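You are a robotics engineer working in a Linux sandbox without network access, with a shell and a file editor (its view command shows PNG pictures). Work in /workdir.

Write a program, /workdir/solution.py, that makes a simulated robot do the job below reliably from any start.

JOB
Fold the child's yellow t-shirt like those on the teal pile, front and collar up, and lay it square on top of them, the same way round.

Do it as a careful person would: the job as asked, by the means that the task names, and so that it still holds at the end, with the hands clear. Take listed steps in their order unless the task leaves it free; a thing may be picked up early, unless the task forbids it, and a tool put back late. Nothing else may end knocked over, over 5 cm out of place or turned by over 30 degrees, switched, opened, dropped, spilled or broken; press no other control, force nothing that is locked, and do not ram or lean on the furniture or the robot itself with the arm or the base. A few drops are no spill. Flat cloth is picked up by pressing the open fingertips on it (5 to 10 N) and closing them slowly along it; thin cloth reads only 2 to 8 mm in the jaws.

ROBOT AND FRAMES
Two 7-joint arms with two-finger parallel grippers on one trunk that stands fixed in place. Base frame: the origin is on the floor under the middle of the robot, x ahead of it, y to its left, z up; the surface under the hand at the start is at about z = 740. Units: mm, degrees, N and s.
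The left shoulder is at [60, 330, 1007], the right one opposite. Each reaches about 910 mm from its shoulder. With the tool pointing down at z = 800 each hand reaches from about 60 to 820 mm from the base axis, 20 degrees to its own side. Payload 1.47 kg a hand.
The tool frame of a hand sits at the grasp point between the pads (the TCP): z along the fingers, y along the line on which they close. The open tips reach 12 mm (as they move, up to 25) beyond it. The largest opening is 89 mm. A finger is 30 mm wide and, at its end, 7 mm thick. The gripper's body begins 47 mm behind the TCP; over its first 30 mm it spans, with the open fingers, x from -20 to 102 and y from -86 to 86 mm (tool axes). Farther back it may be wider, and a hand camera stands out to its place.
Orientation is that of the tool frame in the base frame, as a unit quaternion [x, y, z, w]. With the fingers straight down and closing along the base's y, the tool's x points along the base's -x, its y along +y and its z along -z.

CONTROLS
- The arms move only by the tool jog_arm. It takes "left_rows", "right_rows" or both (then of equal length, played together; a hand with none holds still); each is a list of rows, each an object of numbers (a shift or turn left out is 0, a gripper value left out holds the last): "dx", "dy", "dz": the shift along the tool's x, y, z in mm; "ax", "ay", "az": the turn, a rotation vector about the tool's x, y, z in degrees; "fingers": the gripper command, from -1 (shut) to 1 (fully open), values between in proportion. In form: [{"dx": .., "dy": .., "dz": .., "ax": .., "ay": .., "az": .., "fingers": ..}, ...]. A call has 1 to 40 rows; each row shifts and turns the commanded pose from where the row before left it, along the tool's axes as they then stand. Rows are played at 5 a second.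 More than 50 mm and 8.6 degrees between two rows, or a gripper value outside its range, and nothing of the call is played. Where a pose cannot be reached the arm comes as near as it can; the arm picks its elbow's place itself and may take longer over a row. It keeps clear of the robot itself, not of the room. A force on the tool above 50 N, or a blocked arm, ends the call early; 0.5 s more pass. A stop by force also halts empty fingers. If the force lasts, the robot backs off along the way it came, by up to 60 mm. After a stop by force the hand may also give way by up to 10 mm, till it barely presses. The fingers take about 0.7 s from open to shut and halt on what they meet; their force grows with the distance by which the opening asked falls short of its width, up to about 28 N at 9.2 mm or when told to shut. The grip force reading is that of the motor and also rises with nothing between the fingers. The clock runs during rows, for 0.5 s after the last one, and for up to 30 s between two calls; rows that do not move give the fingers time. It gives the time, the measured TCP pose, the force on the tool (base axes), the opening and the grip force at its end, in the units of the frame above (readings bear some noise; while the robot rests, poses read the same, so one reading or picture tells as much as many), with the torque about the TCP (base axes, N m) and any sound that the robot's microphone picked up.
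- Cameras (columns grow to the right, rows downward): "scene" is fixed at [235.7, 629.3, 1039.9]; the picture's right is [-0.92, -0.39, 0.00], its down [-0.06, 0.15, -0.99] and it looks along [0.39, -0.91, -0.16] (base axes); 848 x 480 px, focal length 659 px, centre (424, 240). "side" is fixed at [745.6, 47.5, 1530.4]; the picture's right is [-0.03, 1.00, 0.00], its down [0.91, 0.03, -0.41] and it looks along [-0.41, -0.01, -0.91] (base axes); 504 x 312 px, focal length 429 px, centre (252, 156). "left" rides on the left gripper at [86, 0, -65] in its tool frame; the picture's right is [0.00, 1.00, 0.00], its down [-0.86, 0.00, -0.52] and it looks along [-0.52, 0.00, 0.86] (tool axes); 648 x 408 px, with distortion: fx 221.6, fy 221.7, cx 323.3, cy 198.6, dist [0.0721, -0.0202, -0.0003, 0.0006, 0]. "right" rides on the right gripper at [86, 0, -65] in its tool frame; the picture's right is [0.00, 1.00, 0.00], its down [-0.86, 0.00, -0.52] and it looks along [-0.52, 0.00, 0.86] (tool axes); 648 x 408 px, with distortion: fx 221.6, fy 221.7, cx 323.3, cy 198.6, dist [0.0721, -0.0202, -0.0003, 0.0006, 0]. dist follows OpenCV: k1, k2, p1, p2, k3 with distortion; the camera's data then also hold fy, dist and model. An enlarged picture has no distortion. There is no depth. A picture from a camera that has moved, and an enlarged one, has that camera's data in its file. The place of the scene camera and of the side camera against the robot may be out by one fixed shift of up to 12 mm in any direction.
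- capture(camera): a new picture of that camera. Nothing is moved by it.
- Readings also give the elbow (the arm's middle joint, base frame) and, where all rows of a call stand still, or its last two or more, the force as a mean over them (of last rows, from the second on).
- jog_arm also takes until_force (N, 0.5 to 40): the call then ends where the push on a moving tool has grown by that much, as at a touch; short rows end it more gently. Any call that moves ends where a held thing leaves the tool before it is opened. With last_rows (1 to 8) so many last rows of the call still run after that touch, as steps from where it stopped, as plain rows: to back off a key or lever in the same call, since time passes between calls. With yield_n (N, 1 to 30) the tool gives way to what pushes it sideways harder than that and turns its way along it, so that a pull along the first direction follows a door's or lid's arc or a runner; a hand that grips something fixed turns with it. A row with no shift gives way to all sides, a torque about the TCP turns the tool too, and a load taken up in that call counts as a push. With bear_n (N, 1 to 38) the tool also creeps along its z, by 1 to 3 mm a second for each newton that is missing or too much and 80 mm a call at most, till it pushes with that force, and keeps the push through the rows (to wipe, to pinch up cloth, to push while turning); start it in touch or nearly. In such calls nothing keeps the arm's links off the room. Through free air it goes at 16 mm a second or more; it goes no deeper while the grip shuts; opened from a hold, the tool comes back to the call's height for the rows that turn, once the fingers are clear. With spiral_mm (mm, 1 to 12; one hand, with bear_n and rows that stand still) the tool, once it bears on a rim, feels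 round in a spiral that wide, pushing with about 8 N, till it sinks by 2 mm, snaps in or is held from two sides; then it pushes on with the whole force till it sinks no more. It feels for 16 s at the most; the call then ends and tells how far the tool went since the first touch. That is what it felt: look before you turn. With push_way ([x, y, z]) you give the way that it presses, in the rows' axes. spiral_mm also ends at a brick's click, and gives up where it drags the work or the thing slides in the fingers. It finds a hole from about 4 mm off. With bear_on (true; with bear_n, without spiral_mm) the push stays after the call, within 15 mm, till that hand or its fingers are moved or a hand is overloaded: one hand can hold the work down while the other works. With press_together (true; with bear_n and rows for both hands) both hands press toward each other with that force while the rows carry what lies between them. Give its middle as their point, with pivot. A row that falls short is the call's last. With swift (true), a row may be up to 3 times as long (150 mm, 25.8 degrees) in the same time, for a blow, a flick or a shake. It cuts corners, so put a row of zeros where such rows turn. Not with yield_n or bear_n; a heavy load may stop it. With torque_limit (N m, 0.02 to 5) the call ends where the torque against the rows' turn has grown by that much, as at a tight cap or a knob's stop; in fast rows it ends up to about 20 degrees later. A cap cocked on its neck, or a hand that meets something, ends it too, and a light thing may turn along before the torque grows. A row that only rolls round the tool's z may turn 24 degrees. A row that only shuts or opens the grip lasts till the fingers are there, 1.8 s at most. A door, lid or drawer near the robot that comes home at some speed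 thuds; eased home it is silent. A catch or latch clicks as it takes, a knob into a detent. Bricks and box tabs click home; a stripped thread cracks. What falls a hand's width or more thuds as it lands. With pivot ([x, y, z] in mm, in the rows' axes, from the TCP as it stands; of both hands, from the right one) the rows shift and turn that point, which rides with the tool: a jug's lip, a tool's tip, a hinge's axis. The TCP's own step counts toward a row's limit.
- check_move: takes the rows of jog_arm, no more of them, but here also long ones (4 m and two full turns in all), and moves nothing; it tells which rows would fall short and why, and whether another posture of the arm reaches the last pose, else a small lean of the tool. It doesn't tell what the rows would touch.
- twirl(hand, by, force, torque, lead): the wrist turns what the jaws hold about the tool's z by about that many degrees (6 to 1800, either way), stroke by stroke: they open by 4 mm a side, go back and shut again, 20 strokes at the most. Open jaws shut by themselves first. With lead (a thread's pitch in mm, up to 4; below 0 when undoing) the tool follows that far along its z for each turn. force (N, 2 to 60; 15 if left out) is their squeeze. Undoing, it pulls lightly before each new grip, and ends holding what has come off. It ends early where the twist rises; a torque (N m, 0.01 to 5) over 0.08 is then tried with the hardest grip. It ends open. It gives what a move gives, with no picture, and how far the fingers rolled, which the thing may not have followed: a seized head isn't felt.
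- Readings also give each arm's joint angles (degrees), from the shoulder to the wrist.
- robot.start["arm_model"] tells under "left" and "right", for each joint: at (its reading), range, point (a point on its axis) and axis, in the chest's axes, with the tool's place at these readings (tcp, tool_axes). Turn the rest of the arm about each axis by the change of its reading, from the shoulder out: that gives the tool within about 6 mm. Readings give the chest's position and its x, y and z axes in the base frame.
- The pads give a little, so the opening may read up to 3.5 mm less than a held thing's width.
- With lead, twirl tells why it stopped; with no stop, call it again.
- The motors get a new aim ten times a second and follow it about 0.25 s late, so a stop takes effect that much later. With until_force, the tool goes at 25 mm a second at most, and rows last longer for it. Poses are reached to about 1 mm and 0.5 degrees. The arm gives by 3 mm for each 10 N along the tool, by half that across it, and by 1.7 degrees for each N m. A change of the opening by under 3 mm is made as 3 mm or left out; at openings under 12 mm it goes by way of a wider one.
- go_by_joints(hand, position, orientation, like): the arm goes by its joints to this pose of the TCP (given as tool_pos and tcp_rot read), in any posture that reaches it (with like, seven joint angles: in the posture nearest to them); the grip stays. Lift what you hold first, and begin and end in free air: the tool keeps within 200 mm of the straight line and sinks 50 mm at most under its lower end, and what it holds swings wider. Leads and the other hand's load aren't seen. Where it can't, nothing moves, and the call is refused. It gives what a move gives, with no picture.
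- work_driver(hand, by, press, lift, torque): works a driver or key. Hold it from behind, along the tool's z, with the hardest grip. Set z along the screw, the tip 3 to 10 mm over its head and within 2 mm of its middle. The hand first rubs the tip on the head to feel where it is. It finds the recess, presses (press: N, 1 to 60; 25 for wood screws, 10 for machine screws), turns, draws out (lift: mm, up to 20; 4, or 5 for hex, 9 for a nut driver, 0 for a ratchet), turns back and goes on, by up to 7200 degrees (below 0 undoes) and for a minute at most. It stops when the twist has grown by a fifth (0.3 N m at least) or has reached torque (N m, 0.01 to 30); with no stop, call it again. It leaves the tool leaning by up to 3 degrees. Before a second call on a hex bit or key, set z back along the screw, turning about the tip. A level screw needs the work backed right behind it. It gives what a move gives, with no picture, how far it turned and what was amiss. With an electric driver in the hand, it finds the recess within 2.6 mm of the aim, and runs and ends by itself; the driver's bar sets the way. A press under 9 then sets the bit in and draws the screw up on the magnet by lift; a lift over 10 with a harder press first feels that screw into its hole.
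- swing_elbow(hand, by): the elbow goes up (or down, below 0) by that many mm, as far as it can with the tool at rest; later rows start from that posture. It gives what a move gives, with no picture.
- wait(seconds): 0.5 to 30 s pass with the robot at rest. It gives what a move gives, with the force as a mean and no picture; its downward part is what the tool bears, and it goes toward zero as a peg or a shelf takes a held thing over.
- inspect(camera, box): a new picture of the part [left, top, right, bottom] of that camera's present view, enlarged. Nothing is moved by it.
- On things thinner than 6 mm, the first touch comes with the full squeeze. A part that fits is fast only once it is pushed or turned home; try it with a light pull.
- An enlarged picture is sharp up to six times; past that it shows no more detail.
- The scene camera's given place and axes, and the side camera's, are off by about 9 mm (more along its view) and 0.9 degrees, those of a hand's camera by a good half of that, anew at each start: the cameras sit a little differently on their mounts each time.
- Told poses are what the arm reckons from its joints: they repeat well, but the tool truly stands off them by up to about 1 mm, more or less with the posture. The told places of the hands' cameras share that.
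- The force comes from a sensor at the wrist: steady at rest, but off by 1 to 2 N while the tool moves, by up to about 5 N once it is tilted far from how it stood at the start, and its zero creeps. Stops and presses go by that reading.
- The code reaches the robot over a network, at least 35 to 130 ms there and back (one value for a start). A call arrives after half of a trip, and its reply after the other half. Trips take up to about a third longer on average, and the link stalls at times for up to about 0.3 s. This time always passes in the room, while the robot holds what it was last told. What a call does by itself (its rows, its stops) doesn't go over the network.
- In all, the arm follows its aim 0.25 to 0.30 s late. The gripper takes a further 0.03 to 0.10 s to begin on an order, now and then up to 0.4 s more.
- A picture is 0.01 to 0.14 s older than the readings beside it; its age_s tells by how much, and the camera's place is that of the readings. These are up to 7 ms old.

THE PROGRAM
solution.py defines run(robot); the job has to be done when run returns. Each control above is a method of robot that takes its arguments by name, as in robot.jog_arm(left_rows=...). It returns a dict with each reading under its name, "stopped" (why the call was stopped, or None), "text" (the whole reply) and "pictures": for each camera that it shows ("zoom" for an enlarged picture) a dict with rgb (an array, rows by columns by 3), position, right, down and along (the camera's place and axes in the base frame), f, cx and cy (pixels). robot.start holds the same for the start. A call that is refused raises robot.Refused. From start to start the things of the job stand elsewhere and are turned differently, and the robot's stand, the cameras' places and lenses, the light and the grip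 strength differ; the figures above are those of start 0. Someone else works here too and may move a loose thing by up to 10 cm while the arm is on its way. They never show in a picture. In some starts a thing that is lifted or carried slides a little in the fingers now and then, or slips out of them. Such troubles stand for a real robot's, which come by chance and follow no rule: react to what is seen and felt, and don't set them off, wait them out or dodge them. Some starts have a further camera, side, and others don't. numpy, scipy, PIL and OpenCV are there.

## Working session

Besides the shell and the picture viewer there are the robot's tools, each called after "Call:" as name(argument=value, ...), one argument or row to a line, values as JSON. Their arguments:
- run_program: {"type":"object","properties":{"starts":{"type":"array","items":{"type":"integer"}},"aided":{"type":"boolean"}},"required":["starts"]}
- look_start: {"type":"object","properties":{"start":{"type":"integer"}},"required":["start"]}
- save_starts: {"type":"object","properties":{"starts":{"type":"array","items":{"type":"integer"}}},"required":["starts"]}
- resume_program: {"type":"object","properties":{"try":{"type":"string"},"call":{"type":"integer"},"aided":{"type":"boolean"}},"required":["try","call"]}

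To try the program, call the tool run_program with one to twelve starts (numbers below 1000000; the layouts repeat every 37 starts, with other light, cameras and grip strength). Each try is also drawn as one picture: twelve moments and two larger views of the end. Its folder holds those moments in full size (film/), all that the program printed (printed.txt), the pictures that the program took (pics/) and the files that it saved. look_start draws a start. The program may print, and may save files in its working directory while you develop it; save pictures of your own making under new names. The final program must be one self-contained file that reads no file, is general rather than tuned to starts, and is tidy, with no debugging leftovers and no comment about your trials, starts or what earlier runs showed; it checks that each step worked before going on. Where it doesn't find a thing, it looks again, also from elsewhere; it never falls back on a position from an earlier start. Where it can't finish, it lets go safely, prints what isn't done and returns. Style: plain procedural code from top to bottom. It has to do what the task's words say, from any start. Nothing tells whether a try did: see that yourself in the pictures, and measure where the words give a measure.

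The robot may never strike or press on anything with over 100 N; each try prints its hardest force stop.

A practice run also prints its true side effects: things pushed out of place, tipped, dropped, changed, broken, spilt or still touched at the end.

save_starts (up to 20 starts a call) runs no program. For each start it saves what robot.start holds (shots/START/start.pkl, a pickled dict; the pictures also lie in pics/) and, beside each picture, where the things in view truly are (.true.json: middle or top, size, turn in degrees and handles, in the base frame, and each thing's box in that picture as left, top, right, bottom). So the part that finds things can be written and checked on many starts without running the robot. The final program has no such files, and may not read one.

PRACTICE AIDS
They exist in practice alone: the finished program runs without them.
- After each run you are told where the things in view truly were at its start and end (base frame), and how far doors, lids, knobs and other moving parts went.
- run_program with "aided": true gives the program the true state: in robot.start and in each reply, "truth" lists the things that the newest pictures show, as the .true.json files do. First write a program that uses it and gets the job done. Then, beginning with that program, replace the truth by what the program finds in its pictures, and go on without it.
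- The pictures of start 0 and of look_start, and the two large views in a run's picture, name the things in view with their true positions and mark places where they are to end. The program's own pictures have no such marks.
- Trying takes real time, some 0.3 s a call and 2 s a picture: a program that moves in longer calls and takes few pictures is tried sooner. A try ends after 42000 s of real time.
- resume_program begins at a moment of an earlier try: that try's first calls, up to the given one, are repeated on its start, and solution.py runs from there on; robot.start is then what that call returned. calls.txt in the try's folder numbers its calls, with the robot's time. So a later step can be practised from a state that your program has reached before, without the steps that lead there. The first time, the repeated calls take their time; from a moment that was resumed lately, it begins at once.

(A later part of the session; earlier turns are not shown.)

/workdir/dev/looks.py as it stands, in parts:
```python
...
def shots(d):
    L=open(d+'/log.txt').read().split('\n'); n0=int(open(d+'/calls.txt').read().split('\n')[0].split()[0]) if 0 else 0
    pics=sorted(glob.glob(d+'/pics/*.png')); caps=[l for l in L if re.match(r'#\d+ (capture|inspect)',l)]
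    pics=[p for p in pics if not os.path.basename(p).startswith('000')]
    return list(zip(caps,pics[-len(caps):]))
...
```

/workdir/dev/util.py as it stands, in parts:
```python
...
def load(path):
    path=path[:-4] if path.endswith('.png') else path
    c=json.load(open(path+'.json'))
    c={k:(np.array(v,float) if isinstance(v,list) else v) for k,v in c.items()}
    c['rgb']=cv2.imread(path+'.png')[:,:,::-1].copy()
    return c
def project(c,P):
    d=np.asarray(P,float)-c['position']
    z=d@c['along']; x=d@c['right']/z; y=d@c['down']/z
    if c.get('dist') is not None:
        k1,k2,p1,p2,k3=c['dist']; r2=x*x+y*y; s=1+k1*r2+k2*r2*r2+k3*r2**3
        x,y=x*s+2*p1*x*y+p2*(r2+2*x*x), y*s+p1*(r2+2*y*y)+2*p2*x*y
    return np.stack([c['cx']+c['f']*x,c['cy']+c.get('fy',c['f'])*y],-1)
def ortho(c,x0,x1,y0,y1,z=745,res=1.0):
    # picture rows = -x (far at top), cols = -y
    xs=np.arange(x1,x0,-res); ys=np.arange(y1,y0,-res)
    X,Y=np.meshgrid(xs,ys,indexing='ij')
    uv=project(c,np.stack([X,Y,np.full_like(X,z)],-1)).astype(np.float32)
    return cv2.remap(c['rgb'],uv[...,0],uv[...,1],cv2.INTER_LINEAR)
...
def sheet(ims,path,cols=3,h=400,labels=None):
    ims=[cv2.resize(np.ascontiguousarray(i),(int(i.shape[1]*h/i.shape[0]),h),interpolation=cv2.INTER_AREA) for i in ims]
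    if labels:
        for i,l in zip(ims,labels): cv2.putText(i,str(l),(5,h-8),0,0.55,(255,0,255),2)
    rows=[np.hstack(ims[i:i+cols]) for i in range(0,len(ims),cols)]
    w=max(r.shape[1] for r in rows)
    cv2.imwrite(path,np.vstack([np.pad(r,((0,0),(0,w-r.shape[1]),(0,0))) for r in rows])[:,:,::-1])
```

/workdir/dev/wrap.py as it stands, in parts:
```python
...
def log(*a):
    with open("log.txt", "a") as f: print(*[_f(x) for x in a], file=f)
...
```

```bash
cd /workdir; for s in 0 2 20 25 6 8 10; do echo "== $s"; grep -B1 -E "SETBACK|!!|REFUSED" runs/010_start$s/log.txt | grep -v -E "^--|TRUE|capture" | sed 's/jog_arm //; s/hand out of reach, approached as far as the arm can//' | cut -c1-260 | awk '!s[$0]++' | head -4; done; grep -h gauge runs/010*/log.txt | grep -v "^#" | cut -c1-100; python dev/looks.py 010
```

```text
== 0
#49 t=103.4 ['pinch', 'fold_side'] L [481.5, -110.4, 830.9] w25.5 F[-0.3, -0.1, 0.2] R [720.4, -98.1, 828.9] w26.5 F[-0.1, 0.4, 0.2] 
   !! left : row 14 (row 14: the arm would meet the other arm; short by 24.0 mm and 0.0 degrees)
SETBACK the edge is out of reach
snap right -21.5 19.0
== 2
#38 t=66.1 ['pinch', 'fold_side'] L [393.6, 97.8, 971.7] w47.3 F[-1.0, -1.8, -4.6] R [389.6, -98.9, 971.7] w39.5 F[-1.9, 0.5, -3.6] stopped in row 14 (left hand): the force on the tool passed its limit at 88 N (the readings are from after the stop) (hand on th
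   !! left : row 14 (row 14: the arm would meet the other arm; short by 9.0 mm and 1.0 degrees)
SETBACK the edge is out of reach
#43 t=74.4 ['pinch', 'fold_side'] L [392.5, 99.0, 975.0] w47.3 F[0.0, -0.1, -0.2] R [391.0, -98.0, 978.3] w39.5 F[0.6, 0.0, -0.6] stopped in row 14 (left hand): the force on the tool passed its limit at 67 N (the readings are from after the stop) (hand on the 
== 20
== 25
#54 t=112.0 ['turn_over', 'fold_side'] L [414.4, -195.9, 792.6] w2.3 F[-0.1, 0.0, 0.2] R [696.1, -125.7, 779.0] w2.0 F[-0.4, 0.1, -0.2] 
   !! left : row 2 (row 2: the arm would meet the other arm; short by 15.0 mm and 0.0 degrees)
SETBACK the way is blocked
#55 t=115.5 ['let_go', 'run'] L [413.9, -196.4, 816.2] w34.4 F[-0.8, 0.4, -0.2] R [696.7, -125.3, 818.1] w34.0 F[-0.5, 0.0, 0.3] 
== 6
#38 t=61.9 ['pinch', 'fold_side'] L [628.9, 92.7, 942.1] w38.1 F[4.1, -1.5, 3.7] R [622.7, -96.5, 941.7] w43.2 F[3.0, 1.1, 0.2] stopped in row 16 (right hand): the force on the tool passed its limit at 60 N (the readings are from after the stop) (hand on the o
   !! left : row 16 (row 16: the arm would meet the other arm; short by 9.0 mm and 1.0 degrees)
SETBACK the edge is out of reach
#43 t=71.0 ['pinch', 'fold_side'] L [628.7, 95.6, 937.7] w41.9 F[2.0, 1.0, 0.2] R [621.1, -94.7, 938.6] w37.1 F[0.9, -0.6, -0.9] stopped in row 16 (left hand): the force on the tool passed its limit at 59 N (the readings are from after the stop) (hand on the o
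== 8
#48 t=85.2 ['pinch', 'fold_side'] L [453.4, -54.8, 876.3] w25.9 F[0.3, 0.2, -0.4] R [654.8, 81.3, 835.7] w25.6 F[-1.7, 1.9, -0.3] stopped in row 21 (left hand): the arm was blocked (arm near the other arm); the commanded pose is now the measured one
   !! right : row 21 (row 21: the arm would meet the other arm; short by 17.0 mm and 2.0 degrees)
SETBACK the edge is out of reach
snap left None 16.0
== 10
#38 t=70.7 ['pinch', 'fold_side'] L [647.4, 87.3, 938.7] w42.3 F[1.6, -3.1, 0.6] R [637.5, -96.6, 933.8] w37.2 F[2.1, 0.0, 1.2] stopped in row 16 (left hand): the force on the tool passed its limit at 59 N (the readings are from after the stop) (hand on the ot
SETBACK the edge is out of reach
#43 t=80.7 ['pinch', 'fold_side'] L [645.8, 99.2, 920.6] w38.1 F[0.0, 3.4, -6.8] R [637.3, -101.0, 921.0] w37.2 F[-0.7, -4.2, -6.6] stopped in row 16 (right hand): the force on the tool passed its limit at 58 N (the readings are from after the stop) (hand on t
#63 t=118.1 ['turn_over', 'fold_side'] L [667.2, 213.7, 767.5] w7.3 F[-1.7, 1.2, 8.0] R [465.9, -75.2, 766.9] w2.5 F[0.0, -0.3, 0.6] stopped in row 4 (left hand): the force on the tool passed its limit at 75 N (the readings are from after the stop); the comman
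gauge left True True [[8.8 -0.263 -1.4], [-0.002 0.000 0.002]] 740.9
gauge right True True [[-0.688 -1.5 -0.875], [0.005 -0.000 -0.005]] 740.1
gauge left True True [[-2.9 -3.7 0.872], [-0.003 0.000 0.003]] 740.7
gauge right True True [[2.5 2.8 -1.7], [-0.003 0.000 0.004]] 741.1
gauge left True True [[5.1 -2.7 -4.5], [-0.004 0.000 0.005]] 740.3
gauge right True True [[1.8 1.7 9.1], [-0.003 0.000 0.003]] 739.7
gauge left True True [[-4.2 -3.2 6.1], [0.000 -0.000 -0.000]] 740.4
gauge right True True [[-4.4 4.4 3.7], [0.001 -0.000 -0.001]] 740.9
gauge left True True [[3.2 -1.5 5.9], [0.005 -0.000 -0.005]] 741.0
gauge right True True [[5.4 -1.8 -10.8], [0.001 -0.000 -0.001]] 741.3
gauge left True True [[0.660 -2.3 -5.2], [-0.002 0.000 0.002]] 740.9
gauge right True True [[5.2 -2.2 -1.6], [0.004 -0.000 -0.004]] 740.9
gauge left True True [[4.8 -0.441 -3.9], [0.007 -0.000 -0.008]] 740.8
gauge right True True [[0.155 -2.5 -8.6], [0.006 -0.000 -0.006]] 741.3
gauge left True True [[-4.3 3.9 -3.8], [-0.004 0.000 0.004]] 740.5
gauge right True True [[4.4 -0.919 4.5], [0.001 -0.000 -0.001]] 741.2
gauge left True True [[-0.883 -0.430 1.3], [-0.004 0.000 0.005]] 740.9
gauge right True True [[5.7 -2.4 1.9], [0.001 -0.000 -0.001]] 740.4
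gauge left True True [[-0.249 -3.3 -1.3], [0.005 -0.000 -0.006]] 741.0
gauge right True True [[-5.0 0.419 5.7], [-0.006 0.000 0.006]] 740.2
gauge left True True [[4.8 -1.0 -5.5], [0.002 -0.000 -0.003]] 740.9
gauge right True True [[3.4 5.2 -7.3], [0.003 -0.000 -0.003]] 741.2
gauge left True True [[9.3 -1.8 -10.8], [-0.003 0.000 0.003]] 740.8
gauge right True True [[-3.8 -4.2 4.4], [0.004 -0.000 -0.004]] 740.8
```

View /workdir/view/a.png

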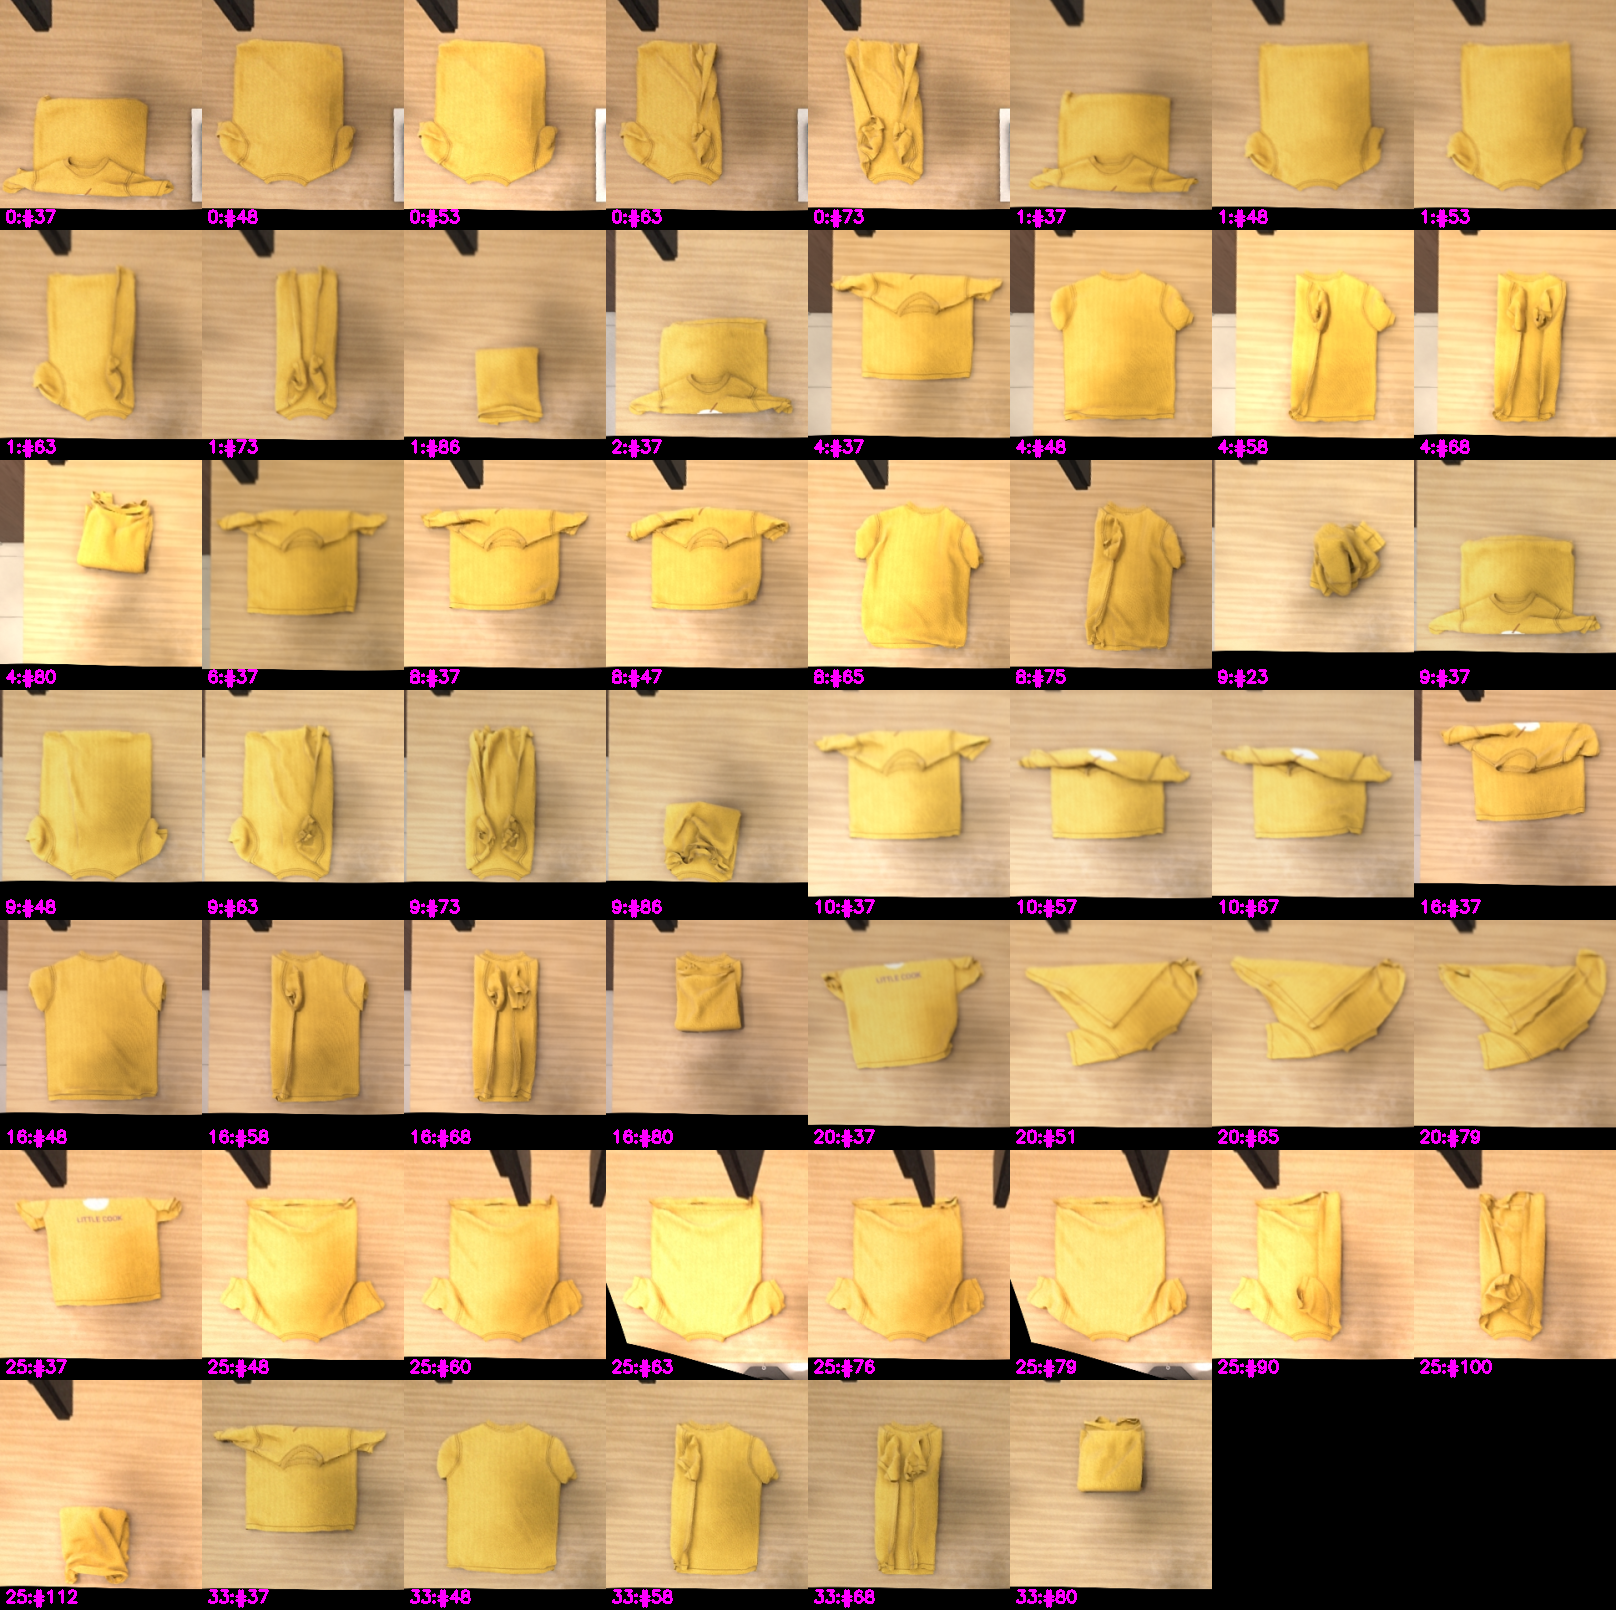

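```bash
cd /workdir; for s in 2 6 8 10 20; do grep -E "^view" runs/010_start$s/log.txt | sed -n 2p; done; for s in 1 9 25 4 16 33; do echo "== $s"; grep -E "^strip|^packet|^pile|lay_on_pile" runs/010_start$s/log.txt | grep -v capture | sed 's/jog_arm //' | cut -c1-110 | sed -n '1p;3p;6p;9p'; grep TRUE runs/010_start$s/log.txt | awk '{print $NF}' | uniq | tr '\n' ' '; echo; done; cat > dev/tr.py <<'E'
import sys;sys.path.insert(0,'/workdir/dev')
import util,looks,numpy as np,cv2,re
run=sys.argv[1]; ims=[];labs=[]
for s in sys.argv[2:]:
    d=f'/workdir/runs/{run}_start{s}'; L=looks.shots(d)
    D=[f for l,f in L if 'dev_pictures' in l]
    pile=[float(x) for x in re.search(r'pile \{middle: \[(\S+) (\S+)\]',open(d+'/log.txt').read()).groups()]
    def crop(f,P,r):
        c=util.load(f); u=util.project(c,np.array(P,float)); k=int(r*c['f']/np.linalg.norm(P-c['position'])); im=np.pad(c['rgb'],((600,600),(600,600),(0,0)))
        u=np.clip(u,-300,900).astype(int)+600
        return cv2.resize(im[u[1]-k:u[1]+k,u[0]-k:u[0]+k],(260,260),interpolation=cv2.INTER_CUBIC)
    def tcp(i): c=util.load(D[3*i+2]); return c['position']+c['along']*100-c['down']*40
    ims+=[crop(D[2],tcp(0),95),crop(D[3],tcp(1)-[0,0,90],170),crop(D[4],tcp(1)-[0,0,90],170),crop(D[5],tcp(1),95),crop(D[11],tcp(3),95)]
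    ims.append(util.ortho(util.load([f for l,f in L if 'view_of_pile' in l][-1]),pile[0]-170,pile[0]+170,pile[1]-170,pile[1]+170,800,1.3))
    labs+=[s,'','','','','']
util.sheet(ims,'/workdir/view/a.png',6,260,labs)
E
python dev/tr.py 010 1 9 25 4 16 33
```

```text
view {middle: [472.7 -172.3], axis: [-0.023 1.000], width: 273.4, length: 405.2, misfit: 2.6} False
view {middle: [570.2 160.4], axis: [0.003 -1.000], width: 276.3, length: 388.8, misfit: 1.7} False
view {middle: [574.1 166.2], axis: [0.016 -1.000], width: 270.3, length: 398.3, misfit: 1.2} False
view {middle: [576.6 171.0], axis: [0.023 -1.000], width: 278.3, length: 398.0, misfit: 1.4} False
view None False
== 1
strip {middle: [537.5 -4.4], axis: [-1.000 0.022], length: 438.0, width: 171.0}
packet {middle: [412.9 -2.2], axis: [1.000 0.016], length: 216.0, width: 175.0}
#90 t=191.1 ['pinch', 'lay_on_pile'] R [484.6, -0.5, 771.6] w6.6 F[2.1, -0.6, 5.9] 
#102 t=203.7 ['lay_on_pile', 'run'] R [305.8, -434.5, 830.5] w3.5 F[1.3, -0.3, 2.1] 
851.0 1209.0 768.0 780.0 778.0 780.0 781.0 1060.0 1065.0 848.0 844.0 
== 9
strip {middle: [539.6 4.4], axis: [-1.000 0.031], length: 428.8, width: 191.0}
packet {middle: [427.6 6.0], axis: [-0.996 0.095], length: 223.6, width: 194.0}
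#90 t=183.6 ['pinch', 'lay_on_pile'] R [522.5, -7.9, 765.7] w4.0 F[5.0, 0.0, 7.8] 
#102 t=195.5 ['lay_on_pile', 'run'] R [428.6, -531.0, 830.3] w4.0 F[0.6, 0.1, 0.3] 
851.0 1212.0 773.0 780.0 778.0 799.0 800.0 1053.0 1058.0 851.0 843.0 
== 25
strip {middle: [533.5 4.6], axis: [-1.000 0.007], length: 431.0, width: 181.0}
packet {middle: [386.2 8.4], axis: [-1.000 0.023], length: 218.0, width: 177.0}
#116 t=237.6 ['pinch', 'lay_on_pile'] R [452.1, 7.5, 773.6] w4.0 F[2.1, 0.3, 6.2] 
#128 t=251.2 ['lay_on_pile', 'run'] R [362.4, -482.9, 829.6] w3.2 F[0.8, -0.2, 0.4] 
851.0 1210.0 764.0 762.0 768.0 763.0 769.0 781.0 792.0 788.0 1062.0 1065.0 850.0 851.0 
== 4
strip {middle: [521.9 -41.6], axis: [-0.998 0.064], length: 424.0, width: 184.0}
packet {middle: [650.7 -50.0], axis: [-0.993 0.122], length: 213.0, width: 190.0}
#84 t=172.9 ['pinch', 'lay_on_pile'] R [572.3, -38.1, 769.2] w2.4 F[-2.0, -0.2, 6.7] 
#96 t=187.1 ['lay_on_pile', 'run'] R [361.5, -578.4, 828.2] w2.4 F[1.0, -0.1, 0.3] 
851.0 1211.0 770.0 774.0 778.0 776.0 779.0 1055.0 1061.0 857.0 856.0 
== 16
strip {middle: [559.0 4.5], axis: [-1.000 0.014], length: 424.0, width: 177.0}
packet {middle: [657.9 0.638], axis: [1.000 0.026], length: 219.0, width: 179.0}
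#84 t=169.4 ['pinch', 'lay_on_pile'] R [562.7, -1.9, 764.2] w4.3 F[-3.0, -0.5, 6.0] 
#96 t=182.5 ['lay_on_pile', 'run'] R [430.3, -528.8, 829.2] w4.0 F[0.1, -0.4, 0.9] 
851.0 1215.0 771.0 773.0 774.0 773.0 784.0 782.0 1055.0 1052.0 839.0 840.0 
== 33
strip {middle: [516.6 3.6], axis: [-0.999 0.046], length: 429.0, width: 176.0}
packet {middle: [642.0 -4.3], axis: [-1.000 0.015], length: 206.0, width: 181.0}
#84 t=176.8 ['pinch', 'lay_on_pile'] R [569.1, -2.2, 771.2] w7.2 F[-2.6, 0.3, 7.0] 
#96 t=190.3 ['lay_on_pile', 'run'] R [365.1, -481.1, 829.7] w3.6 F[0.3, -0.2, 2.3] 
851.0 1210.0 770.0 774.0 775.0 783.0 782.0 1065.0 860.0 853.0 
```

View /workdir/view/a.png

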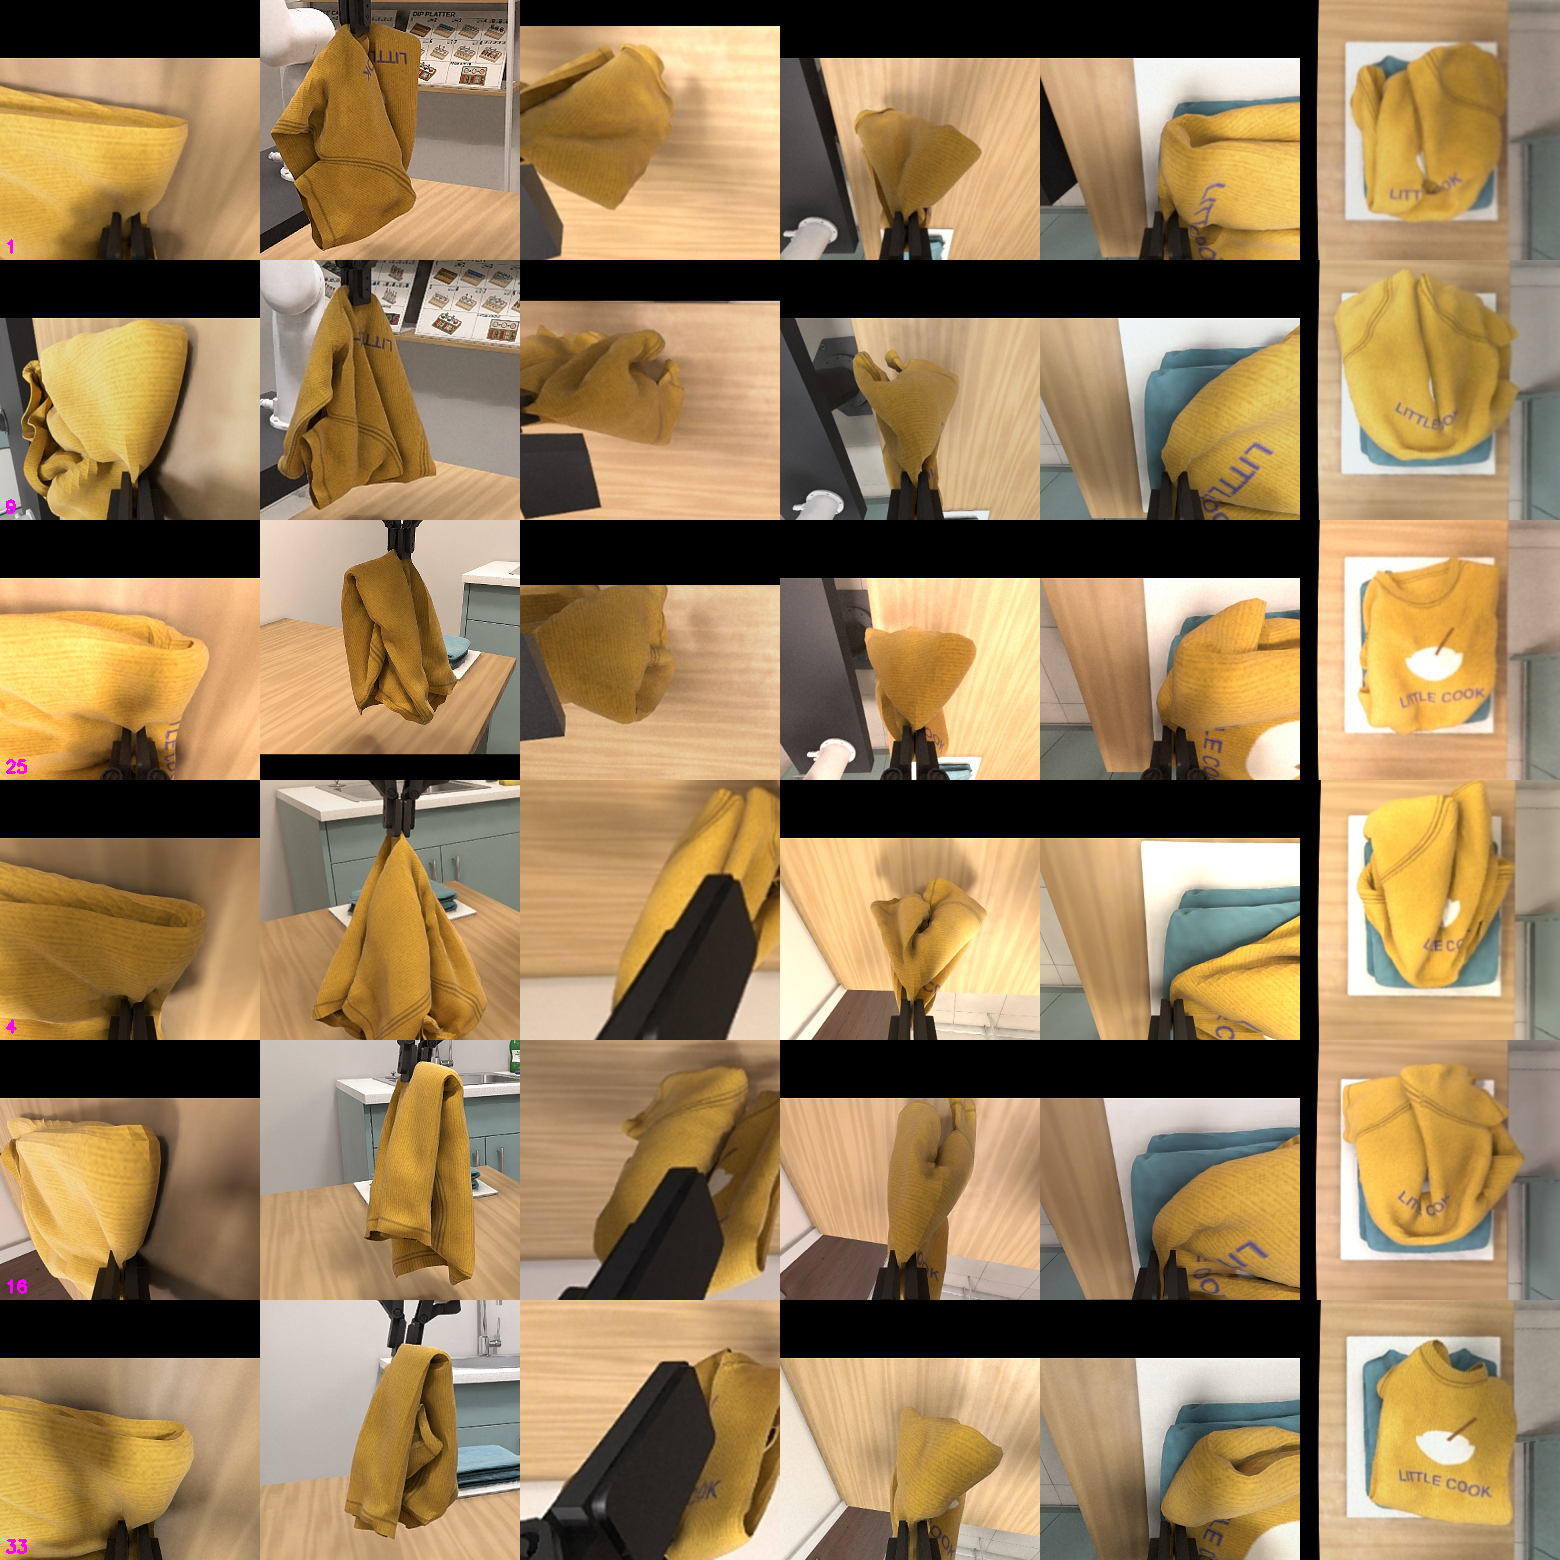

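```bash
cd /workdir; python - <<'E'
import sys;sys.path.insert(0,'dev')
import util,looks,cv2
ims=[];labs=[]
for run,s in (('010',4),('010',16),('010',33),('010',1),('010',9),('009',8)):
    L=looks.shots(f'runs/{run}_start{s}')
    log=open(f'runs/{run}_start{s}/log.txt').read().split('\n')
    ns=[int(l.split()[0][1:]) for l in log if "'pinch', 'fold_side'" in l]
    P=[(l,f) for l,f in L if "'pinch'" in l and int(l.split()[0][1:])-1 in ns or "'pinch'" in l and int(l.split()[0][1:])-2 in ns][:4]
    k=(0,2) if s not in (1,9) else (1,3)
    for i in k: ims.append(util.load(P[i][1])['rgb'][20:330,120:530]); labs.append(s)
util.sheet(ims,'view/a.png',4,300,labs)
E
```

```text
(no output)
```

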